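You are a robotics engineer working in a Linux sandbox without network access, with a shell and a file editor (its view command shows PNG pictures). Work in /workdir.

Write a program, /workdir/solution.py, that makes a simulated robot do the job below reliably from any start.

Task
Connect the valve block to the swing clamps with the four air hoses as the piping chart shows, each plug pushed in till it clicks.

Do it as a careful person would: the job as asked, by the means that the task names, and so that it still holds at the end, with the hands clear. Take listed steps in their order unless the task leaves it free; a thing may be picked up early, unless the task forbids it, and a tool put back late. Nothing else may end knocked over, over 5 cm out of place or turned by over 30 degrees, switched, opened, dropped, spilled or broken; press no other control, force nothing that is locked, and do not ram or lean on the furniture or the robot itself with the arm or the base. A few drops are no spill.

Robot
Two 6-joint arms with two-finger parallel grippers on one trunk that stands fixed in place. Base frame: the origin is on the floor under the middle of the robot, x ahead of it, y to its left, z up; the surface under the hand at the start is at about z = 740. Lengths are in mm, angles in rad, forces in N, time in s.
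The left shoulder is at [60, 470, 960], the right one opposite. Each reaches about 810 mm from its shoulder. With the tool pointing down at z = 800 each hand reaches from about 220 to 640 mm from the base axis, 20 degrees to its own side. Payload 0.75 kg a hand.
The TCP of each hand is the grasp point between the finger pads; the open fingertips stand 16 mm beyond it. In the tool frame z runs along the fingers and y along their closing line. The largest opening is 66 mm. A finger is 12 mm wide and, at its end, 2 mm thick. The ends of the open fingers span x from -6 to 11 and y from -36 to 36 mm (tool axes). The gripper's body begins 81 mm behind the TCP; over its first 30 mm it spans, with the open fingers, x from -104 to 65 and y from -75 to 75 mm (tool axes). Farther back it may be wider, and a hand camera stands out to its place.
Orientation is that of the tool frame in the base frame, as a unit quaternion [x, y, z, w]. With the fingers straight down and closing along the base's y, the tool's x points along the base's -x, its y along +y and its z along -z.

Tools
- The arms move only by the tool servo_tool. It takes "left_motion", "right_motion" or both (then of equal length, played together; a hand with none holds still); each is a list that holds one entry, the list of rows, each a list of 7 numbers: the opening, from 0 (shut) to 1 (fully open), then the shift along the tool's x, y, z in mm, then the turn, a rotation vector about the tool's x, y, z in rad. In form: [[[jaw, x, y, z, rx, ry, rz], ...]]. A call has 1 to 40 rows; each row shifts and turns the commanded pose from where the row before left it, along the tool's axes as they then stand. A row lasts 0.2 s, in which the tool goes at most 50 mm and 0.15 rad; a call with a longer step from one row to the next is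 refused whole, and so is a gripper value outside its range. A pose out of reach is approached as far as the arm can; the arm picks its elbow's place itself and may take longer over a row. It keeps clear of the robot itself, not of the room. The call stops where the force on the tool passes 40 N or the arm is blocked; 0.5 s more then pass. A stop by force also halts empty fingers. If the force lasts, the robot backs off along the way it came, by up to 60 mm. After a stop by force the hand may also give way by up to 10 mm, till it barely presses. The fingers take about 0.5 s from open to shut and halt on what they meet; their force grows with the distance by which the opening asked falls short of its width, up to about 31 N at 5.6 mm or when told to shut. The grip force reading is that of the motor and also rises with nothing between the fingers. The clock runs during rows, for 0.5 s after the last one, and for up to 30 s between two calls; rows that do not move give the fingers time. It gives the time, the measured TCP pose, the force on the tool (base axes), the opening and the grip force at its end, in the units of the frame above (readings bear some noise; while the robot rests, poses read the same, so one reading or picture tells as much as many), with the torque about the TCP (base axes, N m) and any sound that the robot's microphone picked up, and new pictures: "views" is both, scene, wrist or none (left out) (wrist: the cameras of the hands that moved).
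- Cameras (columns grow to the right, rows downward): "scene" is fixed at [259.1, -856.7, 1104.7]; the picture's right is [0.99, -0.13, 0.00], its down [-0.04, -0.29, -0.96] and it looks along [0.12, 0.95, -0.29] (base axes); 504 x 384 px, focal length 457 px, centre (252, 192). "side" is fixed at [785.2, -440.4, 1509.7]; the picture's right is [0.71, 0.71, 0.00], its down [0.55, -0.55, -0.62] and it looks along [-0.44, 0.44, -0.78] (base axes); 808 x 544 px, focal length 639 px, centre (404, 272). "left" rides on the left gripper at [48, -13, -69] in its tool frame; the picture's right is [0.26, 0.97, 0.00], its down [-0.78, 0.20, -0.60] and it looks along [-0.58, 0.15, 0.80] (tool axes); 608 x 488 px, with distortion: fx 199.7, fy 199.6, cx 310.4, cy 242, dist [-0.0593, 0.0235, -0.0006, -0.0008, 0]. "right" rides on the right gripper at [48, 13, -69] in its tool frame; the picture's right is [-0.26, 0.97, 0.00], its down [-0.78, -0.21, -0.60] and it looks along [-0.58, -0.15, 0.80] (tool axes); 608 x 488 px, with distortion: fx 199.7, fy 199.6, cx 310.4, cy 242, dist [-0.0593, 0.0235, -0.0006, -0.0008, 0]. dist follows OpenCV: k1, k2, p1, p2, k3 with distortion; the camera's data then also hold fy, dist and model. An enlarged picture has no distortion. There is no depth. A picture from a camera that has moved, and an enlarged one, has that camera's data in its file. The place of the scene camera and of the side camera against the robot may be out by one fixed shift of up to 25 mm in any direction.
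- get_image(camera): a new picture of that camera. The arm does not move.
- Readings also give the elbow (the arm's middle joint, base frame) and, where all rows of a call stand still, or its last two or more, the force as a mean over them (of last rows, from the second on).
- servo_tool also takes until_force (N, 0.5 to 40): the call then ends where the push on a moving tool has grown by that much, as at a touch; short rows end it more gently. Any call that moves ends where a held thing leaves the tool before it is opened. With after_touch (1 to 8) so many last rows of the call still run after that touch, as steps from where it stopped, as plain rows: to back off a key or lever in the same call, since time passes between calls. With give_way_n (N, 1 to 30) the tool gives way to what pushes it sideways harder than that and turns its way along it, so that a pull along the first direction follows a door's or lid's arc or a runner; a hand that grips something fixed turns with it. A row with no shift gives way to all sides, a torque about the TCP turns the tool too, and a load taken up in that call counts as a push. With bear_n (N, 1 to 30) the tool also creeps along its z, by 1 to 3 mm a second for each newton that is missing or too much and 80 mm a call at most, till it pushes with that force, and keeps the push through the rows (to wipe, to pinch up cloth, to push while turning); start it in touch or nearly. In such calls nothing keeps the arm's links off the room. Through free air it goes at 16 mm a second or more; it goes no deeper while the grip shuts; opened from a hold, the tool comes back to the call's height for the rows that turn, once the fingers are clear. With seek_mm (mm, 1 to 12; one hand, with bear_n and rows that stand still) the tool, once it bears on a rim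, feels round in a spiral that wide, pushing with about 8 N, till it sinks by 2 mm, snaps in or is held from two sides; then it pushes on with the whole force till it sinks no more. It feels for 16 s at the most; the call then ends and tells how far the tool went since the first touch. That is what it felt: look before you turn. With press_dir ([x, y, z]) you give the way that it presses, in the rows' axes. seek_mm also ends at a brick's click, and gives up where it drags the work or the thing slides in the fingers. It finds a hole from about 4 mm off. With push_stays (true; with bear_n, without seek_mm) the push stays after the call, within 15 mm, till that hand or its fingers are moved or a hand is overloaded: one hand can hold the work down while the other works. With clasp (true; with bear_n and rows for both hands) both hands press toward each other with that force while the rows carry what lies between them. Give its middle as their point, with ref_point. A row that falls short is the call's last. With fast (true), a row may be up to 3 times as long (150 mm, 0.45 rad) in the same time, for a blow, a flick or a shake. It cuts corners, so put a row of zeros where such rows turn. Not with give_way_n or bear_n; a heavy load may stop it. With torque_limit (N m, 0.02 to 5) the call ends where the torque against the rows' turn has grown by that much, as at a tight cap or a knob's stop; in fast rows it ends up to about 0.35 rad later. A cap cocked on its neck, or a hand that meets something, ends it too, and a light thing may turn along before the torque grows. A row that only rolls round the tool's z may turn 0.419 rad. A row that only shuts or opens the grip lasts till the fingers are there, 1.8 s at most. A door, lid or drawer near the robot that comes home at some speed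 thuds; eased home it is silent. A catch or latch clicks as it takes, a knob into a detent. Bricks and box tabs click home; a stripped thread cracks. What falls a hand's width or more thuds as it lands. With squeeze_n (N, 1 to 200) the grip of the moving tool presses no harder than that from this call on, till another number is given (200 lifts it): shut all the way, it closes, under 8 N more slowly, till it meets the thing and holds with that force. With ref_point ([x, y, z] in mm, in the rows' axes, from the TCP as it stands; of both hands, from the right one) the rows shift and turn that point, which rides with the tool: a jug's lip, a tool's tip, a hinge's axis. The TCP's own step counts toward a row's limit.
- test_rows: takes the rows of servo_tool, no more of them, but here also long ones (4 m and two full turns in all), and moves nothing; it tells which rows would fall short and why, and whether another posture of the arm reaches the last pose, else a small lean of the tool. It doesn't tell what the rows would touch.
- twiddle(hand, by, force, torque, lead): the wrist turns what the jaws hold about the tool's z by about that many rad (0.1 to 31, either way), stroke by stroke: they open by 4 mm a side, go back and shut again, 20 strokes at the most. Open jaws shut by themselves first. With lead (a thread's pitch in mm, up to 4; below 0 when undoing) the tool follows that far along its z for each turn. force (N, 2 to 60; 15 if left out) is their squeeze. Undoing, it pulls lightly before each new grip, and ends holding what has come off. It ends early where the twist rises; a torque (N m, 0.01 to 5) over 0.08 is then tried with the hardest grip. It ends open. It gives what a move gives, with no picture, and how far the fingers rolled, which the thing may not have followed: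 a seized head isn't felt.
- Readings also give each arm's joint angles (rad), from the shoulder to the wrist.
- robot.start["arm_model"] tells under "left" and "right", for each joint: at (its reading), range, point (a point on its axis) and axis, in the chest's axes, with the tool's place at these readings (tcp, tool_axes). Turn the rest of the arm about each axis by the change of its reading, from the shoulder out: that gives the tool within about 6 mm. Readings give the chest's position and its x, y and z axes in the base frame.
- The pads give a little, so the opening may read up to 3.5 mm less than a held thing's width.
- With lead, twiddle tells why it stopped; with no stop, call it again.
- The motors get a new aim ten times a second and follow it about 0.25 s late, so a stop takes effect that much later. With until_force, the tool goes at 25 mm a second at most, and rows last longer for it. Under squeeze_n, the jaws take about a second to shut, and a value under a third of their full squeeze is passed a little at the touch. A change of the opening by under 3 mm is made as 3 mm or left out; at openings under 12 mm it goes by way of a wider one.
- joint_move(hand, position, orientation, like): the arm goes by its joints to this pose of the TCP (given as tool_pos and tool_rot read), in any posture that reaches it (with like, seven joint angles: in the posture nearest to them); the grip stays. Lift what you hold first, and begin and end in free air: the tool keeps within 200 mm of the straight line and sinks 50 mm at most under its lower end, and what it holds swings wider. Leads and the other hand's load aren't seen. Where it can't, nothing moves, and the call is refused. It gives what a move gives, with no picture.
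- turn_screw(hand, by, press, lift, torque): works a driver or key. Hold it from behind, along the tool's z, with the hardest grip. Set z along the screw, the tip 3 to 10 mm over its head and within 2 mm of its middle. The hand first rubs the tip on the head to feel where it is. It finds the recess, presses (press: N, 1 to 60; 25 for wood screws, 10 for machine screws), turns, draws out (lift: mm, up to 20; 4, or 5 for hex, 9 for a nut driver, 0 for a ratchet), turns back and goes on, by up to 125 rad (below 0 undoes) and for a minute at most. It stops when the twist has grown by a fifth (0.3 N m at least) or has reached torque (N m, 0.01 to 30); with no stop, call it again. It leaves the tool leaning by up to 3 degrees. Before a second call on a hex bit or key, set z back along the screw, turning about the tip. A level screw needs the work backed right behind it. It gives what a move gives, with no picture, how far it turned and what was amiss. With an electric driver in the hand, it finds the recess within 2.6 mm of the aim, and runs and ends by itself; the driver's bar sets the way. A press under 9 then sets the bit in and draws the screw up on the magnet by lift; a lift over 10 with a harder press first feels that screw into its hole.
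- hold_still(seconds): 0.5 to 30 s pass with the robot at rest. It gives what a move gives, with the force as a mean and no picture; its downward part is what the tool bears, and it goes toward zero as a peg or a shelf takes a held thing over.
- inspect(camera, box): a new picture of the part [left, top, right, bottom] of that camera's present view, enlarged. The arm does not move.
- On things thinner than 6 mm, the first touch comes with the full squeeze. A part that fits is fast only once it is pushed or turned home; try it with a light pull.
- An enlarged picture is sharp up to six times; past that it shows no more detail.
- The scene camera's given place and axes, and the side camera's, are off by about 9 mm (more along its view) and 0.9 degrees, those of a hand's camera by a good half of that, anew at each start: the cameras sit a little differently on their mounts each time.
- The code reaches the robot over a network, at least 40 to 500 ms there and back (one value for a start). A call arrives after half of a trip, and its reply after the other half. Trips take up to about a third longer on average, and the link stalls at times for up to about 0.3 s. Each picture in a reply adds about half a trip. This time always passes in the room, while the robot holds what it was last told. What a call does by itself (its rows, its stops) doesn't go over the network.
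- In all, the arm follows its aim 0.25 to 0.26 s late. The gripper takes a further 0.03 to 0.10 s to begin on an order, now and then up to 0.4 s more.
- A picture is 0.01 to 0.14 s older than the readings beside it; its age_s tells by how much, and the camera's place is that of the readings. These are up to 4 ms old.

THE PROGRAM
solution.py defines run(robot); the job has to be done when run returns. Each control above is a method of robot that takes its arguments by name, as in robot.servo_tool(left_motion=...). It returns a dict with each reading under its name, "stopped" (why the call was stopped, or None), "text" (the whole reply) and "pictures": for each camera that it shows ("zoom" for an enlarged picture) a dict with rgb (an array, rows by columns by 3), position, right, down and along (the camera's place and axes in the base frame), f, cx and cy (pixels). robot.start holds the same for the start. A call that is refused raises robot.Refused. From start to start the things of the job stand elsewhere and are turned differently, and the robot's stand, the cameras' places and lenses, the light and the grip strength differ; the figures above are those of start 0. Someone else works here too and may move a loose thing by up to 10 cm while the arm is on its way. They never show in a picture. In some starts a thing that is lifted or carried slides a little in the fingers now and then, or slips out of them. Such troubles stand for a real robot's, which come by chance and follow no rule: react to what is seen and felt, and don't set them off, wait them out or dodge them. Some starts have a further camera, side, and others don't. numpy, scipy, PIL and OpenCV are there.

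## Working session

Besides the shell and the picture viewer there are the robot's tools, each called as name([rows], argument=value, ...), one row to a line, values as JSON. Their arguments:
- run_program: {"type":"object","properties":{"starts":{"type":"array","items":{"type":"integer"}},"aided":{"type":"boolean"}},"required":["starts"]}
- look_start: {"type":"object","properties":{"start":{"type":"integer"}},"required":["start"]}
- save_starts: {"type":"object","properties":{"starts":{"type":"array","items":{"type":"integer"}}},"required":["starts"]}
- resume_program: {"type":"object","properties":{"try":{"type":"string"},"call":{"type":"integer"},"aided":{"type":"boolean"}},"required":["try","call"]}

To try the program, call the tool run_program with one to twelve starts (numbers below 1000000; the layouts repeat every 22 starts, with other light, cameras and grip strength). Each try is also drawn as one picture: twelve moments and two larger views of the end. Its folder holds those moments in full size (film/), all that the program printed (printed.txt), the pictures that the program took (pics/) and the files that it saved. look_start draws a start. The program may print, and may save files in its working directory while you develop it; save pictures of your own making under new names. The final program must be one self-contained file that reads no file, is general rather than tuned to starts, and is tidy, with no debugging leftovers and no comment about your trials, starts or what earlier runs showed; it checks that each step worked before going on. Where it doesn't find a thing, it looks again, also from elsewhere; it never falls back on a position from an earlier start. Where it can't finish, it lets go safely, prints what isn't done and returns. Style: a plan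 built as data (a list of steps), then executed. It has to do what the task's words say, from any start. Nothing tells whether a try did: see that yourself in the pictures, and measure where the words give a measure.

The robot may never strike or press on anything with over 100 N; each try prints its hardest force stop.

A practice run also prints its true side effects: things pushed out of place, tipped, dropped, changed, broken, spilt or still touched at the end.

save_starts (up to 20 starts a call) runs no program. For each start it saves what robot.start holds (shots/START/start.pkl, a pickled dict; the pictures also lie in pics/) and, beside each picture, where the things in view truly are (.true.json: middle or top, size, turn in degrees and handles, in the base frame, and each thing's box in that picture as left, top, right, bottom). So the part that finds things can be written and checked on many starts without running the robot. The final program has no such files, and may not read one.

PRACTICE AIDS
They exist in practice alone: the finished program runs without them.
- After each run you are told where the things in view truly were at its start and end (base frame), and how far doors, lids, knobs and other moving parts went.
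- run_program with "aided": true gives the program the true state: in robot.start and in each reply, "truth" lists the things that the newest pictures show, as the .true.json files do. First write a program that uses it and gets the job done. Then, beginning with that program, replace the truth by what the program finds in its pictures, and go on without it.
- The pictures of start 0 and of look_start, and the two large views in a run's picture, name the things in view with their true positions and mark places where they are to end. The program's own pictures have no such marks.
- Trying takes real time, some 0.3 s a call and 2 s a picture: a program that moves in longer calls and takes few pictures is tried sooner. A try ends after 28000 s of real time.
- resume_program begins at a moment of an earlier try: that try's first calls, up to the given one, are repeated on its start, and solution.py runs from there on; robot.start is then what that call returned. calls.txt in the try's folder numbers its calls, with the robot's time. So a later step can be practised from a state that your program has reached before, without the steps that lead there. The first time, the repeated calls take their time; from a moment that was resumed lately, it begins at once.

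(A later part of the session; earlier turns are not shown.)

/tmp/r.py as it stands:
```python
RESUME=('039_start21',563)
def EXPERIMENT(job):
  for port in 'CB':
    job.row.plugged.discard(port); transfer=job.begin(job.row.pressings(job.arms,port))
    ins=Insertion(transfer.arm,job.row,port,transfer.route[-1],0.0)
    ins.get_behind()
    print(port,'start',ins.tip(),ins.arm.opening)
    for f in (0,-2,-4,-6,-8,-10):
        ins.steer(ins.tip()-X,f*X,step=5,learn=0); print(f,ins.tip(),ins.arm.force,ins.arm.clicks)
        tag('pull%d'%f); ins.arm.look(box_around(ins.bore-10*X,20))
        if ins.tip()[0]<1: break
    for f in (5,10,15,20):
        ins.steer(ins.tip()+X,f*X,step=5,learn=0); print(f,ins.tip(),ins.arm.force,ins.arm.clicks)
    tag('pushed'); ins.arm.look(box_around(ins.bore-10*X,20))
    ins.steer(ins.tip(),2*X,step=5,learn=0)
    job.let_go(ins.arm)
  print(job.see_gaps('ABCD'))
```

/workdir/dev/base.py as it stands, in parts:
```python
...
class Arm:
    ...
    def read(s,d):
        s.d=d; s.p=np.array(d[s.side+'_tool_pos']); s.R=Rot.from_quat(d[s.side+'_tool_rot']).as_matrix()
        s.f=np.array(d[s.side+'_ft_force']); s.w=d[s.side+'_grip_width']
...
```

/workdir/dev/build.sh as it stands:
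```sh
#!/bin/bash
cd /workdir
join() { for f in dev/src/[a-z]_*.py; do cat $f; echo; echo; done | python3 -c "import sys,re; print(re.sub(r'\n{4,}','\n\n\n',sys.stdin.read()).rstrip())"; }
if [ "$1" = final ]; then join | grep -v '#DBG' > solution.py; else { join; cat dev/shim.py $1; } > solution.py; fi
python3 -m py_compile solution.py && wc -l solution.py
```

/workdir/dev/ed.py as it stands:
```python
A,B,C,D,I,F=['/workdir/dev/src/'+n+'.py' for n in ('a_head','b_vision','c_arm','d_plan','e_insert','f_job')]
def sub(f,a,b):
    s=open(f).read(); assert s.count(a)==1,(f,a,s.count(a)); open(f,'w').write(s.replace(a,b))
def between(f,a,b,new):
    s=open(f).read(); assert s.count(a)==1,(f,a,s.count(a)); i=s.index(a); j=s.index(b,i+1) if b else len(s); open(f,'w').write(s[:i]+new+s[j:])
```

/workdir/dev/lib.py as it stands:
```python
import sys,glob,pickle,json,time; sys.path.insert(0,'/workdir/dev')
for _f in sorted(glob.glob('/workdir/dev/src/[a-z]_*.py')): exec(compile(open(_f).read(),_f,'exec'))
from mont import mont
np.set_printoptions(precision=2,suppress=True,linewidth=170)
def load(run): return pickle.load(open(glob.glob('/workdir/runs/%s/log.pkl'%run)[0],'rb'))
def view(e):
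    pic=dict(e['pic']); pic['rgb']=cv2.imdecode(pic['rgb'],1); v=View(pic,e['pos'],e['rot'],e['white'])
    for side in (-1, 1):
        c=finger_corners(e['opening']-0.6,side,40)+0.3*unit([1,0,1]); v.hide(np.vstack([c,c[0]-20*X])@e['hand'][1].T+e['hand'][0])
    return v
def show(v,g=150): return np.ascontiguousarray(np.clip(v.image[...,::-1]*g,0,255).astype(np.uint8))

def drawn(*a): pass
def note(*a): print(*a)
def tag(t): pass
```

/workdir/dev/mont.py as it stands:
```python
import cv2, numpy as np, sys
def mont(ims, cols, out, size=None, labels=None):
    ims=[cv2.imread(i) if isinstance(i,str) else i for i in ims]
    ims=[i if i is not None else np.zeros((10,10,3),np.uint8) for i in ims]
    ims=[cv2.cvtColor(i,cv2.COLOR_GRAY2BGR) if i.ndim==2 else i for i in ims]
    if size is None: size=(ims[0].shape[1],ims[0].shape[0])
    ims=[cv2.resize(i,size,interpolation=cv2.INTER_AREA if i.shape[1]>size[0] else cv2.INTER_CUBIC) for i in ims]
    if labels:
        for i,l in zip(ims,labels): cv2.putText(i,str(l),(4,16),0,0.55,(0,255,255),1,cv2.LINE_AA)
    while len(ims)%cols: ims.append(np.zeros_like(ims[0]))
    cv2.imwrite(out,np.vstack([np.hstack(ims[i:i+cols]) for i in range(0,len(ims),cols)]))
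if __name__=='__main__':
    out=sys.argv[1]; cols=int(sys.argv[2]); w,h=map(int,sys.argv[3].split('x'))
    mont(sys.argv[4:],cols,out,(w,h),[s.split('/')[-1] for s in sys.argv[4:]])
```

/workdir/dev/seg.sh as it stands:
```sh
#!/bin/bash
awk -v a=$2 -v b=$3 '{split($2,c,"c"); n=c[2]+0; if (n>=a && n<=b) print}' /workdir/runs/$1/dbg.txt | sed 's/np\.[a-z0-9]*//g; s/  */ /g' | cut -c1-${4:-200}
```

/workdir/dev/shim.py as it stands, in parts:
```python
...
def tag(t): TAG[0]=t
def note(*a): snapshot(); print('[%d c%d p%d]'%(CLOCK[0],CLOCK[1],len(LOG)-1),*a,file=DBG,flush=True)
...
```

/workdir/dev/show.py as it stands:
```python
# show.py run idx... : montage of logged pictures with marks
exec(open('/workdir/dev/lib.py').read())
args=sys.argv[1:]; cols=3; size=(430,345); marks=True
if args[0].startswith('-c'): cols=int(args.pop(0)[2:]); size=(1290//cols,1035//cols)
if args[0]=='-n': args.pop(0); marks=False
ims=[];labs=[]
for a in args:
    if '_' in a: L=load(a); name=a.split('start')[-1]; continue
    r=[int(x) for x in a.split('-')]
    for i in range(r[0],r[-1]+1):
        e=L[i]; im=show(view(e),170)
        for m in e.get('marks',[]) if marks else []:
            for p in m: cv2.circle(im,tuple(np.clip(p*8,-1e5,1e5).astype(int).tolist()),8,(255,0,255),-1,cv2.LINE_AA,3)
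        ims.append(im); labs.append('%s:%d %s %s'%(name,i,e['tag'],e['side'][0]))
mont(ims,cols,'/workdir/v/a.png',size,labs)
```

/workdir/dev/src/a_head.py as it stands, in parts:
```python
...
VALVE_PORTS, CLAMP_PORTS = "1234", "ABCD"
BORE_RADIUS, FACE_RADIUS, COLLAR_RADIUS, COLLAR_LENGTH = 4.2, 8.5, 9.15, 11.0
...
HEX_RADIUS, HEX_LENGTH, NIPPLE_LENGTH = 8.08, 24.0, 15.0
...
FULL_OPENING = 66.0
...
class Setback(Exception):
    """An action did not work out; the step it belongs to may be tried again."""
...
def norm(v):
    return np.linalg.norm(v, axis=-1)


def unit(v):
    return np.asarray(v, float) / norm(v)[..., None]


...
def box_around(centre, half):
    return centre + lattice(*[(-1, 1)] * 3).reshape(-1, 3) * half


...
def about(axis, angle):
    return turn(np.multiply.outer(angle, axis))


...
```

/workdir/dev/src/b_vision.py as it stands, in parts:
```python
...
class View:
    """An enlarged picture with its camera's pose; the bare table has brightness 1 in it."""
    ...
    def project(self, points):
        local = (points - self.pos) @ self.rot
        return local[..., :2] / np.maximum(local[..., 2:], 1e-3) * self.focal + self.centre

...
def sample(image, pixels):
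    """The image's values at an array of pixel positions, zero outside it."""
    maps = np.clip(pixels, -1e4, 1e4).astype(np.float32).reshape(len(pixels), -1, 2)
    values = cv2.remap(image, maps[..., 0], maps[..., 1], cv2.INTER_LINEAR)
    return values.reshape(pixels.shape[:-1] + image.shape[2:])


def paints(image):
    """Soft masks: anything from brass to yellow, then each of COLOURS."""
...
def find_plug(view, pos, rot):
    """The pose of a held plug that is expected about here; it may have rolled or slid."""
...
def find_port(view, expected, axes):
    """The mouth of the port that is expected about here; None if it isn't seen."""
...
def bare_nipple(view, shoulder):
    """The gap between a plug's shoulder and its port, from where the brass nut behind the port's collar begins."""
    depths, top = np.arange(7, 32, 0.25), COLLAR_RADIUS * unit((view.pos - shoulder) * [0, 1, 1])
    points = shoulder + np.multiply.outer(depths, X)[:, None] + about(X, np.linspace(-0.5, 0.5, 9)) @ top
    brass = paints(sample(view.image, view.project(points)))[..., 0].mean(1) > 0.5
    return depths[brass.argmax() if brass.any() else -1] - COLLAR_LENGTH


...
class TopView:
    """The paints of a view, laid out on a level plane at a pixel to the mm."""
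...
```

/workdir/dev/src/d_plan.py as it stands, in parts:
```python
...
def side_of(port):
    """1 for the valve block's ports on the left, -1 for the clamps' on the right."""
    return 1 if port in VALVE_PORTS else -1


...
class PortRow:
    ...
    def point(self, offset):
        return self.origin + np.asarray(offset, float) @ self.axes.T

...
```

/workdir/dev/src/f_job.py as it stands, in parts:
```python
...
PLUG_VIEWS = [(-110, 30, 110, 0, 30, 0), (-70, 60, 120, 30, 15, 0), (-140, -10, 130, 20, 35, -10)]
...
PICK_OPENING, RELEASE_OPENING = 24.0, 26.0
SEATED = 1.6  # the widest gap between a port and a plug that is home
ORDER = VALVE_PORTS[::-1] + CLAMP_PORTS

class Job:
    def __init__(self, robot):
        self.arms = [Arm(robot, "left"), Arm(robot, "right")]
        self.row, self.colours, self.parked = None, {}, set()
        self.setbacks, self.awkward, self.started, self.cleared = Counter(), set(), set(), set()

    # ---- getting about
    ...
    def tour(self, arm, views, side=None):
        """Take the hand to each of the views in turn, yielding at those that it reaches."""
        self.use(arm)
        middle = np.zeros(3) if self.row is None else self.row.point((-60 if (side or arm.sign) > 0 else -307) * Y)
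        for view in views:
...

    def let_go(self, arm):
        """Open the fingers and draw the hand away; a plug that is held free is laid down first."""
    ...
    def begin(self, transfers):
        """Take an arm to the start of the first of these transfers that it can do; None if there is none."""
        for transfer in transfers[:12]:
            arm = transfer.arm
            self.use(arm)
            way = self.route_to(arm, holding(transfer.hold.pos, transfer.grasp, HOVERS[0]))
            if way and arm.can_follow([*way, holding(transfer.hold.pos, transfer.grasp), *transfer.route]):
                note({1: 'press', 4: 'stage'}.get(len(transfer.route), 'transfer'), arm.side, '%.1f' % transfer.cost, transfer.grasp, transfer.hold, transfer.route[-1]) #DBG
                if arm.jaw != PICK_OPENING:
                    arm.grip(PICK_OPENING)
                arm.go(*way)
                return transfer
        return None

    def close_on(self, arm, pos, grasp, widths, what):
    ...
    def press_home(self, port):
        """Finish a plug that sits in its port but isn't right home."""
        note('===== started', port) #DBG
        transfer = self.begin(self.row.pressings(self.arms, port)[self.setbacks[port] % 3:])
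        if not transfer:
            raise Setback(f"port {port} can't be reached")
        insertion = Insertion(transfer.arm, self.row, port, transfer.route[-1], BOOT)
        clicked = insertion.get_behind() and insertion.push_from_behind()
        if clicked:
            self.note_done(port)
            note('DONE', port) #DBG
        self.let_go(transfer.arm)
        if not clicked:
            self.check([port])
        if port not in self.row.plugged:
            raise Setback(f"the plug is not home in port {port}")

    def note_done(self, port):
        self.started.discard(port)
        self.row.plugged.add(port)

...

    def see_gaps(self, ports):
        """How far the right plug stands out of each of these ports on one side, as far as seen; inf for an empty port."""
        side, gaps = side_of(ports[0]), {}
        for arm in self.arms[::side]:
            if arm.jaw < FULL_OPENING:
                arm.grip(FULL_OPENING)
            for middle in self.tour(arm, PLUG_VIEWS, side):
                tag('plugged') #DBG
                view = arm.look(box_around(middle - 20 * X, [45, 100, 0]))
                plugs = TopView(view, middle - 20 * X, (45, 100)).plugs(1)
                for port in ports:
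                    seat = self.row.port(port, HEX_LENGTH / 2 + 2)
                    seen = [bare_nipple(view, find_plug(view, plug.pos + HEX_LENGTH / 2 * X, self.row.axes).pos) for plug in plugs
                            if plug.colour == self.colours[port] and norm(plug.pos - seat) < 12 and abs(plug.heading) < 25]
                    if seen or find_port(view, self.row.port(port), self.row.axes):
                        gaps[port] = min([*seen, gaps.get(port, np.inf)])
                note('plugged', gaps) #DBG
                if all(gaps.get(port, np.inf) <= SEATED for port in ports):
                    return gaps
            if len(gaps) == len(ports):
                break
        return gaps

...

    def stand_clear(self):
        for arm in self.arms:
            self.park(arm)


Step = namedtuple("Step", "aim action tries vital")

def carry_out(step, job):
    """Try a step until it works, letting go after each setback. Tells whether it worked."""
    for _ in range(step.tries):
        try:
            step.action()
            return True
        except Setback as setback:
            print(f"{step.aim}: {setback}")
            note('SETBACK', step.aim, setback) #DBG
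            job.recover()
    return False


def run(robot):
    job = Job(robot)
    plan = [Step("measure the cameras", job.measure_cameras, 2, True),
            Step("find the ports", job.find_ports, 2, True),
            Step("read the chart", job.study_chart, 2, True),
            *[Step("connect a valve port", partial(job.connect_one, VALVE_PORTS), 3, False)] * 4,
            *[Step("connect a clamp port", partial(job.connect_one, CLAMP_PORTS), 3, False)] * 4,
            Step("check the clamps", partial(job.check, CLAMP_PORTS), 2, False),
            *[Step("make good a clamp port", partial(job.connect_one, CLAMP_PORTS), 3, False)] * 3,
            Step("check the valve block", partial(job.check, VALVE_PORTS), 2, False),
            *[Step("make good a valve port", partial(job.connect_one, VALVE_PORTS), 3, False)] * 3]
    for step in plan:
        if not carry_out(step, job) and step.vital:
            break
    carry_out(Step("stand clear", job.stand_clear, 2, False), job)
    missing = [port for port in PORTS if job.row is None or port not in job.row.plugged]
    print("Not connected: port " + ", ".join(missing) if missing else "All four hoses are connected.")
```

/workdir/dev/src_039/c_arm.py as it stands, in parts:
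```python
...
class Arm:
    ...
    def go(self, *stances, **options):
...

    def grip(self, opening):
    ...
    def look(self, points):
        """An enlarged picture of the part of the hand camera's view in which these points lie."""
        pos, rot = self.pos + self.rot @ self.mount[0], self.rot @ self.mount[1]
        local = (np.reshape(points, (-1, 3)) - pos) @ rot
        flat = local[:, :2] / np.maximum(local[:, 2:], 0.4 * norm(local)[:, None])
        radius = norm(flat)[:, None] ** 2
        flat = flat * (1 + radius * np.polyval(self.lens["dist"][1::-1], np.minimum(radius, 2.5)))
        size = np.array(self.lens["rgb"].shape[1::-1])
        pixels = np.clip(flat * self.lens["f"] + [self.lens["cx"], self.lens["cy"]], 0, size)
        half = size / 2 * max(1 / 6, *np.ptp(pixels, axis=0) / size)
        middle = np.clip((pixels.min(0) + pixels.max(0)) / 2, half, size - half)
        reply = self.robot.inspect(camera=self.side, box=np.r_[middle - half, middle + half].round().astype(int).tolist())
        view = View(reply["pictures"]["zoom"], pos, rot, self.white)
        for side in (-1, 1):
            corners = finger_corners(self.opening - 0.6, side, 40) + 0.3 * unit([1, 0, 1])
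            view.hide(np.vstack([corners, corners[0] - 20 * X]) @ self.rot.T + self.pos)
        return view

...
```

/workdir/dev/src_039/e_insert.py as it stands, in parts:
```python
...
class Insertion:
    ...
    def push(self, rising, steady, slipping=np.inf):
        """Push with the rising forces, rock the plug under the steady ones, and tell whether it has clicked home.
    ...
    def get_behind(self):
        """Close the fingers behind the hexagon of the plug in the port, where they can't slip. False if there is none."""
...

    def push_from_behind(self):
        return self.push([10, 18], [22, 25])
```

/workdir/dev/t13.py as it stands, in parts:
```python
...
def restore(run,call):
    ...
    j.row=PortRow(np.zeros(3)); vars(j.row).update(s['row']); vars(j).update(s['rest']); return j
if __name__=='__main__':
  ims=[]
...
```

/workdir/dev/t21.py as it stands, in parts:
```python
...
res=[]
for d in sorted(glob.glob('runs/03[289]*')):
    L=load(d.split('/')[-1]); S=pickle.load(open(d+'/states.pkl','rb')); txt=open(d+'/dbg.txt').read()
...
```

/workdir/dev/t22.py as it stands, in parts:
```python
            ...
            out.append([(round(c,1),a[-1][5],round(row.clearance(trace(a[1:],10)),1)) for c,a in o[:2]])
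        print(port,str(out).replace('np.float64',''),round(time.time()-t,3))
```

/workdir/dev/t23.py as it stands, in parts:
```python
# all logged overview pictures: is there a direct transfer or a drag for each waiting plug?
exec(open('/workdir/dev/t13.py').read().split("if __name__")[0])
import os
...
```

```bash
cd /workdir; python3 - <<'EOF'
exec(open('/workdir/dev/lib.py').read())
L=load('043_start21'); print([(i,e['tag']) for i,e in enumerate(L)])
EOF
python3 dev/show.py -c4 -n 043_start21 2 3 5 6 7 12 13 15 16 17 8 18; grep -n "heard\|snap\|click" runs/043_start21/replies.txt | cut -c1-100
```

```text
[(0, 'behind'), (1, 'behind'), (2, 'behind'), (3, 'pull0'), (4, 'pull-2'), (5, 'pull-4'), (6, 'pull-6'), (7, 'pull-8'), (8, 'pull-10'), (9, 'pushed'), (10, 'behind'), (11, 'behind'), (12, 'behind'), (13, 'pull0'), (14, 'pull-2'), (15, 'pull-4'), (16, 'pull-6'), (17, 'pull-8'), (18, 'pull-10'), (19, 'pushed'), (20, 'plugged'), (21, 'plugged'), (22, 'plugged')]
23:c586 servo_tool t: 729.0 | left_tool_pos: [321.4, 422.8, 1015.2] | left_tool_rot: [0.869, 0.488, 
56:c619 servo_tool t: 760.8 | left_tool_pos: [321.4, 422.8, 1015.2] | left_tool_rot: [0.869, 0.488, 
```

View /workdir/v/a.png

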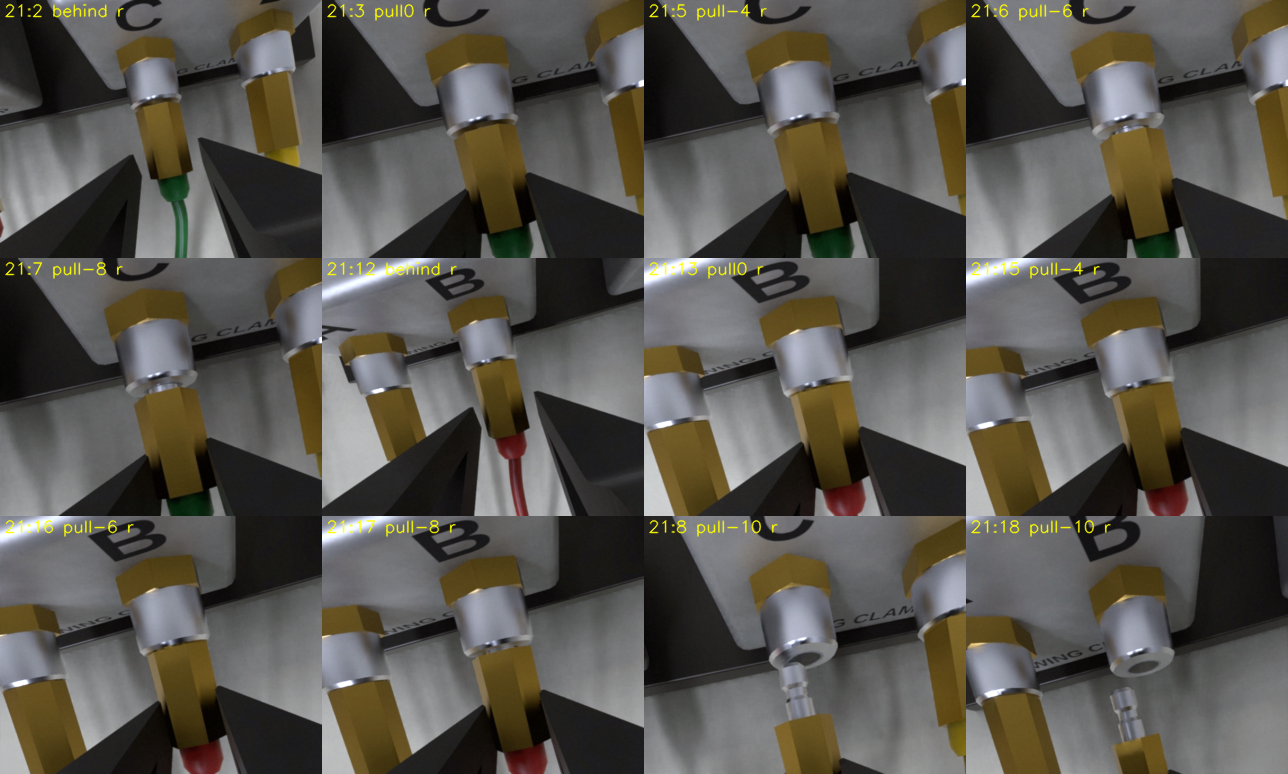

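```bash
cd /workdir; grep -o "heard[^|]*" runs/043_start21/replies.txt; cat runs/043_start21/dbg.txt | grep '!!'; cat runs/03[89]*/replies.txt | grep -o "heard[^|]*" | sort | uniq -c
```

```text
heard: pop
heard: pop
[729 c586 p7]    !! None pop
[760 c619 p17]    !! None pop
     84 heard: snap
     12 heard: snap 
```

```bash
cd /workdir; cat > dev/t26.py <<'EOF'
exec(open('/workdir/dev/t13.py').read().split("if __name__")[0])
ims=[]
for d in sorted(glob.glob('runs/03[289]*'))+['runs/041_start21']:
    run=d.split('/')[-1]; L=load(run); j=restore(run,10000)
    for i,e in enumerate(L):
        if e['tag']!='plugged': continue
        v=view(e); out={}
        for side in (1,-1):
            middle=j.row.point((-60 if side>0 else -307)*Y)
            if abs(e['hand'][0][1]-middle[1])>125: continue
            plugs=TopView(v,middle-20*X,(45,100)).plugs(1)
            for port in (VALVE_PORTS if side>0 else CLAMP_PORTS):
                seat=j.row.port(port,HEX_LENGTH/2+2)
                for p in plugs:
                    if p.colour==j.colours[port] and norm(p.pos-seat)<12 and abs(p.heading)<25:
                        f=find_plug(v,p.pos+HEX_LENGTH/2*X,j.row.axes); sh=f.pos
                        depths, top = np.arange(2, 32, 0.25), COLLAR_RADIUS * unit((v.pos - sh) * [0, 1, 1])
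                        points = sh + np.multiply.outer(depths, X)[:, None] + about(X, np.linspace(-0.5, 0.5, 9)) @ top
                        b=paints(sample(v.image, v.project(points)))[..., 0].mean(1)
                        g=bare_nipple(v,sh); out[port]=(g,round(f.share,2))
                        if run[:3]=='041' or g>0.8: print('    ',port,g,''.join(str(int(x*9.9)) for x in b[::2]))
        print(run,i,str(out).replace('np.float64',''))
EOF
python3 dev/t26.py; python3 dev/show.py -c2 041_start21 2
```

```text
     B 1.75 000000000000000000000299999999999500000000000000000000000000
032_start10 120 {'A': ((0.0), (0.9)), 'B': ((1.75), (0.6)), 'C': ((0.0), (0.87)), 'D': ((0.0), (0.85))}
     4 8.25 000000000000000000000000000000000019999999999982000000000000
032_start10 121 {'1': ((0.0), (0.88)), '2': ((-0.5), (0.84)), '3': ((-0.5), (0.9)), '4': ((8.25), (0.94))}
     B 1.5 000000000000000000000799999999999300000000000000000000000000
     D 1.5 000000000000000000000999999999999300000000000000000000000000
032_start4 102 {'A': ((-0.25), (0.9)), 'B': ((1.5), (0.74)), 'C': ((0.0), (0.8)), 'D': ((1.5), (0.86))}
032_start4 103 {'1': ((0.25), (0.8)), '2': ((-0.25), (0.76)), '3': ((0.0), (0.88)), '4': ((0.25), (0.83))}
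     C 2.5 000000000000000000000009999999999993000000000000000000000000
032_start6 101 {'A': ((-0.25), (0.86)), 'B': ((0.25), (0.82)), 'C': ((2.5), (0.9)), 'D': ((-0.5), (0.8))}
032_start6 102 {'1': ((0.25), (0.85)), '2': ((-0.25), (0.85)), '3': ((0.0), (0.75)), '4': ((0.25), (0.88))}
032_start7 102 {'A': ((-0.5), (0.94)), 'B': ((0.25), (0.9)), 'C': ((-0.25), (0.87)), 'D': ((-0.5), (0.76))}
032_start7 103 {'1': ((0.25), (0.86)), '2': ((0.0), (0.86)), '3': ((-0.25), (0.72)), '4': ((0.25), (0.92))}
     C 2.5 000000000000000000000007999999999995000000000000000000000000
032_start8 100 {'A': ((0.0), (0.93)), 'B': ((0.5), (0.84)), 'C': ((2.5), (0.84)), 'D': ((0.0), (0.87))}
032_start8 101 {'1': ((0.25), (0.89)), '2': ((0.0), (0.86)), '3': ((-0.5), (0.83)), '4': ((0.5), (0.9))}
     D 3.0 000000000000000000000000799999999999710000000000000000000000
032_start9 105 {'A': ((0.25), (0.92)), 'B': ((0.5), (0.81)), 'C': ((0.25), (0.59)), 'D': ((3.0), (0.86))}
     1 5.0 000000000000000000000000000199999999999820000000000000000000
032_start9 106 {'1': ((5.0), (0.91)), '2': ((0.25), (0.76)), '3': ((0.0), (0.63)), '4': ((0.25), (0.81))}
038_start11 107 {'A': ((0.25), (0.89)), 'B': ((0.5), (0.79)), 'C': ((0.25), (0.65)), 'D': ((0.25), (0.77))}
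038_start11 108 {'1': ((0.0), (0.84)), '2': ((-0.25), (0.89)), '3': ((0.0), (0.73)), '4': ((0.25), (0.74))}
038_start12 100 {'A': ((-0.25), (0.92)), 'B': ((0.25), (0.85)), 'C': ((0.0), (0.92)), 'D': ((-0.25), (0.8))}
038_start12 101 {'1': ((0.25), (0.94)), '2': ((0.0), (0.81)), '3': ((-0.25), (0.73)), '4': ((0.5), (0.89))}
038_start13 107 {'A': ((-0.5), (0.88)), 'B': ((0.25), (0.85)), 'C': ((0.0), (0.84)), 'D': ((-0.5), (0.83))}
038_start13 108 {'1': ((0.25), (0.91)), '2': ((-0.25), (0.84)), '3': ((-0.5), (0.83)), '4': ((0.5), (0.9))}
     B 1.0 000000000000000000018999999999992000000000000000000000000000
038_start14 135 {'A': ((0.5), (0.97)), 'B': ((1.0), (0.83)), 'C': ((0.75), (0.81)), 'D': ((0.25), (0.81))}
038_start15 112 {'A': ((0.25), (0.9)), 'B': ((0.25), (0.84)), 'C': ((0.25), (0.83)), 'D': ((-0.25), (0.82))}
038_start15 113 {'1': ((0.0), (0.87)), '2': ((-0.75), (0.93)), '3': ((-0.5), (0.85)), '4': ((0.25), (0.9))}
     B 6.75 000000000000000000000000000000039999999999930000000000000000
038_start16 98 {'A': ((0.75), (0.79)), 'B': ((6.75), (0.97))}
     B 6.75 000000000000000000000000000000049999999999000000000000000000
038_start16 99 {'B': ((6.75), (0.84))}
     B 7.0 000000000000000000000000000000018999999999830000000000000000
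038_start16 100 {'A': ((0.25), (0.84)), 'B': ((7.0), (0.93))}
     D 6.25 000000000000000000000000000000099999999999820000000000000000
038_start16 125 {'A': ((0.75), (0.75)), 'B': ((0.5), (0.95)), 'C': ((0.5), (0.88)), 'D': ((6.25), (0.82))}
     A 1.25 000000000000000000002999999999910000000000000000000000000000
     B 1.25 000000000000000000000999999999960000000000000000000000000000
     C 1.25 000000000000000000002999999999960000000000000000000000000000
     D 6.75 000000000000000000000000000000009999999999900000000000000000
038_start16 126 {'A': ((1.25), (0.78)), 'B': ((1.25), (0.85)), 'C': ((1.25), (0.79)), 'D': ((6.75), (0.76))}
     D 6.25 000000000000000000000000000000199999999997310000000000000000
038_start16 127 {'A': ((0.5), (0.85)), 'B': ((0.75), (0.9)), 'C': ((0.75), (0.84)), 'D': ((6.25), (0.89))}
038_start16 132 {'A': ((0.5), (0.73)), 'B': ((0.5), (0.92)), 'C': ((0.5), (0.92)), 'D': ((0.0), (0.83))}
038_start16 133 {'1': ((0.5), (0.78)), '2': ((-0.25), (0.78)), '3': ((0.0), (0.83)), '4': ((0.5), (0.67))}
039_start17 101 {'A': ((0.0), (0.98)), 'B': ((0.25), (0.89)), 'C': ((0.25), (0.88)), 'D': ((-0.5), (0.88))}
039_start17 102 {'1': ((0.5), (0.87)), '2': ((-0.25), (0.88)), '3': ((-0.25), (0.92)), '4': ((0.5), (0.84))}
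039_start18 111 {'A': ((0.0), (0.88)), 'B': ((0.5), (0.97)), 'C': ((-0.25), (0.87)), 'D': ((0.0), (0.8))}
039_start18 112 {'1': ((0.0), (0.83)), '2': ((-0.5), (0.8)), '3': ((-0.25), (0.86)), '4': ((0.25), (0.89))}
039_start19 107 {'A': ((0.25), (0.94)), 'B': ((0.5), (0.93)), 'C': ((0.25), (0.89)), 'D': ((-0.25), (0.9))}
039_start19 108 {'1': ((0.5), (0.88)), '2': ((-0.25), (0.91)), '3': ((0.0), (0.93)), '4': ((0.0), (0.94))}
     C 2.5 000000000000000000000006999999999993000000000000000000000000
039_start20 154 {'A': ((0.5), (0.8)), 'B': ((0.5), (0.79)), 'C': ((2.5), (0.82)), 'D': ((0.0), (0.79))}
039_start20 155 {'1': ((0.0), (0.86)), '2': ((-0.25), (0.91)), '3': ((-0.5), (0.89)), '4': ((0.75), (0.93))}
     C 2.25 000000000000000000000019999999999993000000000000000000000000
039_start21 129 {'A': ((0.0), (0.87)), 'B': ((-0.25), (0.94)), 'C': ((2.25), (0.88)), 'D': ((-0.25), (0.86))}
039_start21 130 {'1': ((0.0), (0.89)), '2': ((-0.75), (0.94)), '3': ((-0.5), (0.95)), '4': ((0.0), (0.92))}
039_start22 103 {'A': ((0.0), (0.83)), 'B': ((0.5), (0.8)), 'C': ((0.5), (0.75)), 'D': ((-0.25), (0.88))}
039_start22 104 {'1': ((0.5), (0.86)), '2': ((-0.25), (0.85)), '3': ((0.0), (0.94)), '4': ((0.0), (0.93))}
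     A 0.0 000000000000000000799999999999300000000000000000000000000000
     B -0.25 000000000000000001999999999999300000000000000000000000000000
     C 2.25 000000000000000000000019999999999992000000000000000000000000
     D -0.25 000000000000000001999999999999200000000000000000000000000000
041_start21 0 {'A': ((0.0), (0.9)), 'B': ((-0.25), (0.91)), 'C': ((2.25), (0.85)), 'D': ((-0.25), (0.87))}
     A 1.0 000000000000000000009999999999910000000000000000000000000000
     B 0.75 000000000000000000009999999999910000000000000000000000000000
     C 2.75 000000000000000000000000999999999994000000000000000000000000
     D 0.75 000000000000000000029999999999930000000000000000000000000000
041_start21 1 {'A': ((1.0), (0.8)), 'B': ((0.75), (0.91)), 'C': ((2.75), (0.64)), 'D': ((0.75), (0.86))}
     A -0.25 000000000000000001999999999995200000000000000000000000000000
     B 0.0 000000000000000001599999999997420000000000000000000000000000
     C -0.75 000000000000000029999999999951000000000000000000000000000000
     D 0.0 000000000000000000899999999999300000000000000000000000000000
041_start21 2 {'A': ((-0.25), (0.84)), 'B': ((0.0), (0.81)), 'C': ((-0.75), (0.84)), 'D': ((0.0), (0.84))}
     1 0.0 000000000000000000899999999999510000000000000000000000000000
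     2 -0.5 000000000000000009999999999994100000000000000000000000000000
     3 -0.5 000000000000000006999999999997200000000000000000000000000000
     4 0.0 000000000000000000699999999999610000000000000000000000000000
041_start21 3 {'1': ((0.0), (0.91)), '2': ((-0.5), (0.92)), '3': ((-0.5), (0.93)), '4': ((0.0), (0.9))}
```

View /workdir/v/a.png

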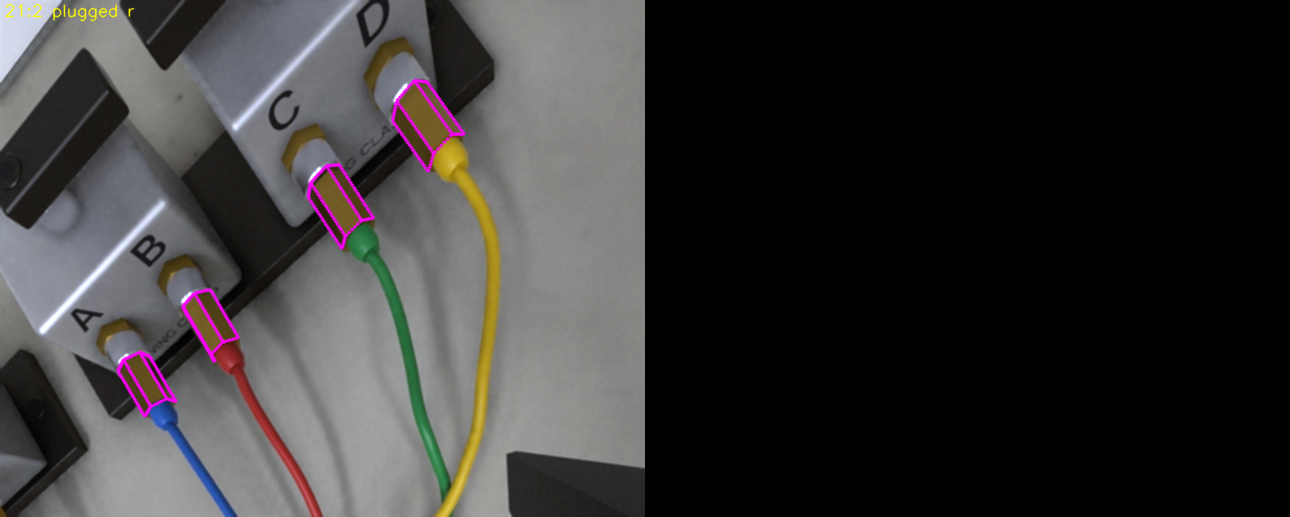

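```bash
cd /workdir; cat > /tmp/e.py <<'EOF'
exec(open('/workdir/dev/ed.py').read())
sub(F,'''SEATED = 1.6  # the widest gap between a port and a plug that is home
''','''SEATED, LATCHED = 1.6, 3.5  # the widest gap between port and plug: right home, and within the latch's play
''')
sub(F,'''        self.setbacks, self.awkward, self.started, self.cleared = Counter(), set(), set(), set()
''','''        self.setbacks = Counter()
        self.awkward = set()  # ports whose plug is to be moved by its hose first
        self.cleared = set()  # ports whose plug has been moved out of another's way
        self.started = set()  # ports whose plug is in, but not right home
        self.pressed = set()  # ports whose plug has taken the full push without moving on
        self.checked = set()  # ports seen to be right since anything was last touched
''')
sub(F,'''                arm.go(*way)
                return transfer
''','''                arm.go(*way)
                self.checked.clear()
                return transfer
''')
between(F,'''        clicked = insertion.get_behind()''','''    def note_done''','''        if insertion.get_behind():
            if insertion.push_from_behind():
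                self.note_done(port)
                note('DONE', port) #DBG
            else:
                self.pressed.add(port)
        self.let_go(transfer.arm)
        if port in self.started:
            self.check([port])
        if port not in self.row.plugged:
            raise Setback(f"the plug is not home in port {port}")

''')
between(F,'''    def see_gaps''','''    def stand_clear''','''    def is_home(self, port, gaps):
        return bool(gaps) and np.median(gaps) <= (LATCHED if port in self.pressed else SEATED)

    def see_gaps(self, ports):
        """For each of these ports on one side, sightings of how far the right plug stands out; inf if it is empty."""
        side, gaps = side_of(ports[0]), {port: [] for port in ports}
        for arm in self.arms[::side]:
            if arm.jaw < FULL_OPENING:
                arm.grip(FULL_OPENING)
            for middle in self.tour(arm, PLUG_VIEWS, side):
                tag('plugged') #DBG
                view = arm.look(box_around(middle - 20 * X, [45, 100, 0]))
                plugs = TopView(view, middle - 20 * X, (45, 100)).plugs(1)
                for port in ports:
                    seat = self.row.port(port, HEX_LENGTH / 2 + 2)
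                    plug = next((plug for plug in plugs if plug.colour == self.colours[port]
                                 and norm(plug.pos - seat) < 12 and abs(plug.heading) < 25), None)
                    if plug:
                        gaps[port].append(bare_nipple(view, find_plug(view, plug.pos + HEX_LENGTH / 2 * X, self.row.axes).pos))
                    elif find_port(view, self.row.port(port), self.row.axes):
                        gaps[port].append(np.inf)
                note('plugged', gaps) #DBG
                if all(self.is_home(port, gaps[port]) for port in ports):
                    return gaps
            if all(gaps.values()):
                break
        return gaps

    def check(self, ports):
        """See that each port holds the plug that the chart names, right home. One that doesn't is done again."""
        if self.checked.issuperset(ports):
            return
        for port, gaps in self.see_gaps(ports).items():
            if self.is_home(port, gaps):
                self.note_done(port)
                self.checked.add(port)
            elif gaps:
                note('SETBACK check a b', port) #DBG
                self.row.plugged.discard(port)
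                (self.started.add if np.median(gaps) < np.inf else self.started.discard)(port)

''')
between(F,'''def run(robot):''','''    for step in plan''','''def run(robot):
    job = Job(robot)
    valve, clamp = (partial(job.connect_one, ports) for ports in (VALVE_PORTS, CLAMP_PORTS))
    review = [Step("check the clamps", partial(job.check, CLAMP_PORTS)),
              Step("check the valve block", partial(job.check, VALVE_PORTS))]
    repair = [Step("make good a valve port", valve)] * 2 + [Step("make good a clamp port", clamp)] * 2
    plan = [Step("measure the cameras", job.measure_cameras, vital=True),
            Step("find the ports", job.find_ports, vital=True),
            Step("read the chart", job.study_chart, vital=True),
            *[Step("connect a valve port", valve)] * len(VALVE_PORTS),
            *[Step("connect a clamp port", clamp)] * len(CLAMP_PORTS),
            *review, *(repair + review) * 3]
''')
sub(F,'''Step = namedtuple("Step", "aim action tries vital")''','''Step = namedtuple("Step", "aim action vital", defaults=[False])
TRIES = 3''')
sub(F,'range(step.tries)','range(TRIES)')
sub(F,'Step("stand clear", job.stand_clear, 2, False)','Step("stand clear", job.stand_clear)')
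sub(C,'''        reply = self.robot.inspect(camera=self.side, box=np.r_[middle - half, middle + half].round().astype(int).tolist())
        view = View(reply["pictures"]["zoom"], pos, rot, self.white)
''','''        box = np.r_[middle - half, middle + half].round().astype(int).tolist()
        try:
            view = View(self.robot.inspect(camera=self.side, box=box)["pictures"]["zoom"], pos, rot, self.white)
        except self.robot.Refused:
            raise Setback(f"the {self.side} camera gives no picture") from None
''')
EOF
python3 /tmp/e.py; echo "RESUME=('039_start21',563)" > /tmp/r.py; dev/build.sh /tmp/r.py
```

```text
1453 solution.py
```

resume_program(try="039_start21", call=563)

```text
start 21: the program ran to its end; ended at 767 s after 52 calls; force stops 1, the hardest at 42 N; side effects: none; picture: runs/044_start21/film.png
truly, at the start (base frame, mm): red air hose middle [422.0, -236.0, 745.0]; red hose plug middle [465.0, 1.0, 747.0], turned 161.0 degrees; red hose plug middle [393.0, -473.0, 747.0], turned 177.0 degrees; blue air hose middle [310.0, -62.0, 743.0]; blue hose plug middle [317.0, 183.0, 747.0], turned 25.0 degrees; blue hose plug middle [308.0, -307.0, 747.0], turned 35.0 degrees; yellow air hose middle [436.0, -197.0, 743.0]; yellow hose plug middle [418.0, 47.0, 747.0], turned 36.0 degrees; yellow hose plug middle [475.0, -439.0, 747.0], turned 131.0 degrees; green air hose middle [333.0, -167.0, 744.0]; green hose plug middle [301.0, 76.0, 747.0], turned -73.0 degrees; green hose plug middle [350.0, -413.0, 747.0], turned 135.0 degrees
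truly, at the end (base frame, mm): red air hose middle [375.0, -111.0, 764.0]; red hose plug middle [485.0, 35.0, 785.0], turned -89.0 degrees; red hose plug middle [485.0, -240.0, 785.0], turned 109.0 degrees; blue air hose middle [363.0, -109.0, 766.0]; blue hose plug middle [485.0, -5.0, 785.0], turned -90.0 degrees; blue hose plug middle [485.0, -200.0, 785.0], turned 89.0 degrees; yellow air hose middle [379.0, -194.0, 770.0]; yellow hose plug middle [485.0, -45.0, 785.0], turned -89.0 degrees; yellow hose plug middle [485.0, -350.0, 785.0], turned -90.0 degrees; green air hose middle [370.0, -188.0, 763.0]; green hose plug middle [485.0, -85.0, 785.0], turned -90.0 degrees; green hose plug middle [485.0, -310.0, 784.0], turned -91.0 degrees
All four hoses are connected.
```

```bash
cd /workdir; dev/seg.sh 044_start21 0 1000 170;  python3 dev/show.py -c3 -n 044_start21 0 5-8
```

```text
[710 c566 p0] plugged {'A': [0.0], 'B': [-0.25], 'C': [2.25], 'D': [-0.25]}
[713 c569 p1] plugged {'A': [0.0, 1.0], 'B': [-0.25, 1.0], 'C': [2.25, 2.25], 'D': [-0.25, 0.75]}
[715 c572 p2] plugged {'A': [0.0, 1.0, 0.0], 'B': [-0.25, 1.0, 0.0], 'C': [2.25, 2.25, -0.75], 'D': [-0.25, 0.75, -0.25]}
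[715 c572 p2] SETBACK check a b C
[723 c578 p3] plugged {'1': [0.0], '2': [-0.5], '3': [-0.5], '4': [0.0]}
[723 c578 p3] ===== started C
[727 c582 p3] press right 0.2 Grasp(heading=0.18271243270838108, pitch=30.0, roll=-10.0) Find(pos=array([ 465. , -306.5, 785.1]), heading=0.18271243270838108, colour=None
[734 c585 p3] steer [ 7.5 4.9 27.6] (0, 0, 0) (0, 0) [ 7.5 5.7 27.7] 4 True [-0.6 1.6 2.6]
[734 c586 p4] behind [ 4.9 0.5 -0.1] share 0.76
[735 c587 p4] steer [ 7.5 2.1 11.8] (0, 0, 0) (0, 0) [ 7.4 2.5 11.9] 4 True [-3.6 -2.2 2.7]
[735 c588 p5] behind [-0.1 -0. 0.3] share 0.76
[737 c589 p5] steer [7.5 0. 0. ] (0, 0, 0) (0, 0) [6.9 0.2 0.6] 4 True [-0.1 1.3 2.9]
[737 c590 p6] behind [-0. 0. 0.2] share 0.77
[739 c591 p6] steer [7.5 0. 0. ] (0, 0, 0) (0, 0) [ 8.3 0.4 -0.1] 4 True [-4.4 -1.7 1.5]
[740 c592 p6] width 9.9
[741 c593 p6] steer [ 9.4 0.3 -0.3] (10, 0, -1) [0, 0] [ 9.3 0.2 -0.7] 4 True [-17.8 -3.9 4.4]
[741 c593 p6] push (10, 0, -1, 0, 0)
[742 c594 p6] steer [10.3 0.2 -0.7] (18, 0, -1) [0, 0] [10.7 0.2 -0.5] 4 True [-21.2 -1.2 4.3]
[742 c594 p6] push (18, 0, -1, 0, 0)
[744 c595 p6] steer [11.7 0.2 -0.5] (22, 0, -1) [0, 0] [11.5 0.4 -0.3] 4 True [-33.9 -3.1 7.8]
[744 c595 p6] push (22, 0, -1, 0, 0)
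[745 c596 p6] steer [12.5 0.4 -0.3] (22, 0, 4) [0, 0] [11.6 0.7 -0.5] 4 True [-37.1 -5.6 2.7]
[745 c596 p6] push (22, 0, 4, 0, 0)
[746 c597 p6] !! stopped in row 2 (right hand): the force on the tool passed its limit at 42 N (the readings are from after the stop); the commanded pose is now the measu
[746 c597 p6] steer [12.6 0.7 -0.5] (22, 0, 0) [0, 3] [11. -0.4 -0.4] 4 False [-1.2 -2.1 2. ]
[746 c597 p6] push (22, 0, 0, 0, 3)
[747 c598 p6] steer [11. -0.4 -0.4] [2. 0. 0.] (0, 0) [10.7 -0.2 -0.8] 4 True [ 0.4 3.3 -2. ]
[754 c605 p7] plugged {'C': [-0.5]}
[755 c608 p8] plugged {'A': [0.0], 'B': [-0.25], 'C': [-0.5], 'D': [-0.25]}
[762 c613 p9] plugged {'1': [0.0], '2': [-0.5], '3': [-0.5], '4': [0.25]}
[766 c615 p9] cpu 4.677585304 wall 99.13407754898071
```

View /workdir/v/a.png

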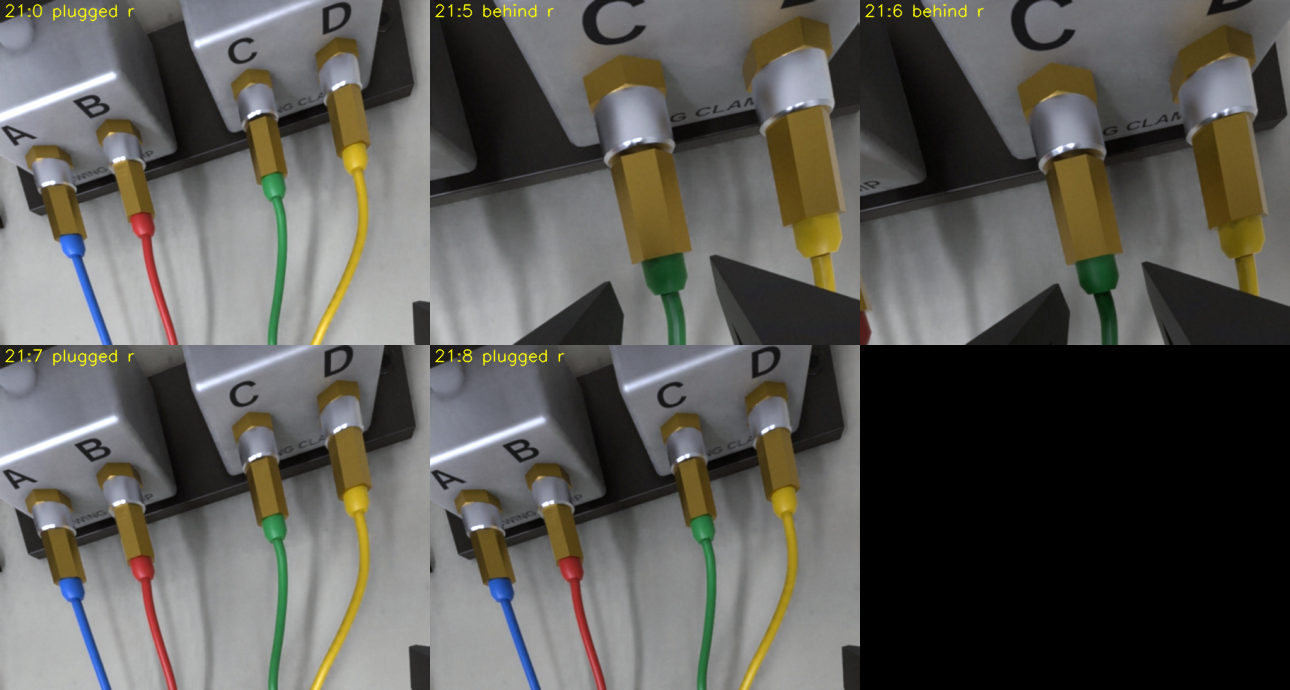

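```bash
cd /workdir; cat > /tmp/e.py <<'EOF'
exec(open('/workdir/dev/ed.py').read())
sub(F,'''        self.pressed = set()  # ports whose plug has taken the full push without moving on
''','''        self.slack = set()  # ports whose plug has clicked, but was then drawn out by the latch's play
''')
between(F,'''        if insertion.get_behind():''','''        self.let_go(transfer.arm)
        if port in self.started''','''        if insertion.get_behind() and insertion.push([10, 18], [] if port in self.slack else [22, 25]):
            self.note_done(port)
            note('DONE', port) #DBG
''')
sub(F,'(LATCHED if port in self.pressed else SEATED)','(LATCHED if port in self.slack else SEATED)')
sub(F,'''                self.row.plugged.discard(port)
                (self.started.add if np.median(gaps) < np.inf else self.started.discard)(port)
''','''                gap = np.median(gaps)
                (self.slack.add if gap <= LATCHED and port in self.row.plugged else self.slack.discard)(port)
                (self.started.add if gap < np.inf else self.started.discard)(port)
                self.row.plugged.discard(port)
''')
between(I,'''
    def push_from_behind''',None,'')
EOF
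python3 /tmp/e.py; tail -5 dev/src/e_insert.py; dev/build.sh /tmp/r.py
```

```text
            self.bore = plug.pos - shoulder
        self.steer((HALF_IN - 2) * X, step=3, learn=0.5)
        self.arm.grip(0.0)
        note('width', self.arm.opening) #DBG
        return True
1449 solution.py
```

resume_program(try="039_start21", call=563)

```text
start 21: the program ran to its end; ended at 783 s after 65 calls; force stops 0; side effects: none; picture: runs/045_start21/film.png
truly, at the start (base frame, mm): red air hose middle [422.0, -236.0, 745.0]; red hose plug middle [465.0, 1.0, 747.0], turned 161.0 degrees; red hose plug middle [393.0, -473.0, 747.0], turned 177.0 degrees; blue air hose middle [310.0, -62.0, 743.0]; blue hose plug middle [317.0, 183.0, 747.0], turned 25.0 degrees; blue hose plug middle [308.0, -307.0, 747.0], turned 35.0 degrees; yellow air hose middle [436.0, -197.0, 743.0]; yellow hose plug middle [418.0, 47.0, 747.0], turned 36.0 degrees; yellow hose plug middle [475.0, -439.0, 747.0], turned 131.0 degrees; green air hose middle [333.0, -167.0, 744.0]; green hose plug middle [301.0, 76.0, 747.0], turned -73.0 degrees; green hose plug middle [350.0, -413.0, 747.0], turned 135.0 degrees
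truly, at the end (base frame, mm): red air hose middle [375.0, -111.0, 764.0]; red hose plug middle [485.0, 35.0, 785.0], turned -89.0 degrees; red hose plug middle [485.0, -240.0, 785.0], turned 109.0 degrees; blue air hose middle [363.0, -109.0, 766.0]; blue hose plug middle [485.0, -5.0, 785.0], turned -90.0 degrees; blue hose plug middle [485.0, -200.0, 785.0], turned 89.0 degrees; yellow air hose middle [379.0, -194.0, 770.0]; yellow hose plug middle [485.0, -45.0, 785.0], turned -89.0 degrees; yellow hose plug middle [485.0, -350.0, 785.0], turned -90.0 degrees; green air hose middle [370.0, -188.0, 763.0]; green hose plug middle [485.0, -85.0, 785.0], turned -90.0 degrees; green hose plug middle [485.0, -310.0, 785.0], turned -91.0 degrees
make good a clamp port: the plug has slipped out of the fingers
All four hoses are connected.
```

```bash
cd /workdir; dev/seg.sh 045_start21 582 1000 170
```

```text
[727 c582 p3] press right 0.2 Grasp(heading=0.18271243270838108, pitch=30.0, roll=-10.0) Find(pos=array([ 465. , -306.5, 785.1]), heading=0.18271243270838108, colour=None
[734 c585 p3] steer [ 7.5 4.9 27.6] (0, 0, 0) (0, 0) [ 8. 4.8 27.9] 4 True [0.7 1. 3.4]
[734 c586 p4] behind [6.8 0.3 0.2] share 0.77
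[736 c587 p4] steer [ 7.5 2.1 11.8] (0, 0, 0) (0, 0) [ 7.6 2.3 12.2] 4 True [-3.4 -2.6 3.2]
[736 c588 p5] behind [0. 0.2 0.2] share 0.78
[737 c589 p5] steer [7.5 0. 0. ] (0, 0, 0) (0, 0) [ 6. -0.5 -0.6] 4 True [-3. -1.1 2.5]
[737 c590 p6] behind [-3.1 -0. 7. ] share 0.77
[740 c591 p6] steer [7.5 0. 0. ] (0, 0, 0) (0, 0) [9.9 0. 1.9] 4 True [ 4.7 2.1 -3.2]
[741 c592 p6] width 0.0
[743 c593 p6] steer [10.2 -0.2 2.9] (10, 0, -1) [0, 0] [20.4 -3.8 9.5] 4 True [-4.4 -1.2 0.3]
[743 c593 p6] SETBACK make good a clamp port the plug has slipped out of the fingers
[747 c596 p6] ===== started C
[747 c598 p6] press right 0.2 Grasp(heading=0.18271243270838108, pitch=25.0, roll=-10.0) Find(pos=array([ 465. , -306.5, 785.1]), heading=0.18271243270838108, colour=None
[752 c601 p6] steer [ 7.5 4.9 27.6] (0, 0, 0) (0, 0) [ 6.9 5.5 27.5] 4 True [-0.3 0.5 3.1]
[752 c602 p7] behind [4.8 0.7 0.4] share 0.75
[754 c603 p7] steer [ 7.5 2.1 11.8] (0, 0, 0) (0, 0) [ 8.5 2.8 12.5] 4 True [-1.6 -0.9 1.8]
[754 c604 p8] behind [-0.6 -0.2 0.6] share 0.89
[756 c605 p8] steer [7.5 0. 0. ] (0, 0, 0) (0, 0) [ 7.9 -1.8 0.3] 4 True [0.5 2.1 2.9]
[756 c606 p9] behind [0.2 0.1 0.2] share 0.87
[757 c607 p9] steer [7.5 0. 0. ] (0, 0, 0) (0, 0) [ 5.8 -1.5 -1.8] 4 True [-3.6 -4.2 2.7]
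[759 c608 p9] width 9.5
[760 c609 p9] steer [ 6.9 -1.2 -2. ] (10, 0, -1) [0, 0] [ 6.1 -0.9 -2.1] 4 True [-14. -0.6 2.6]
[760 c609 p9] push (10, 0, -1, 0, 0)
[761 c610 p9] steer [ 7.1 -0.9 -2.1] (18, 0, -1) [0, 0] [ 7. 0.1 -2. ] 4 True [-22.4 -1.8 2.4]
[761 c610 p9] push (18, 0, -1, 0, 0)
[763 c611 p9] steer [ 7. 0.1 -2. ] [2. 0. 0.] (0, 0) [ 7. -0.5 -1.4] 4 True [-0.5 0.4 2.4]
[770 c618 p10] plugged {'C': [-0.25]}
[772 c621 p11] plugged {'A': [0.25], 'B': [-0.25], 'C': [-0.25], 'D': [-0.25]}
[778 c626 p12] plugged {'1': [0.0], '2': [-0.5], '3': [-0.5], '4': [0.0]}
[782 c628 p12] cpu 5.741904355 wall 111.47874808311462
```

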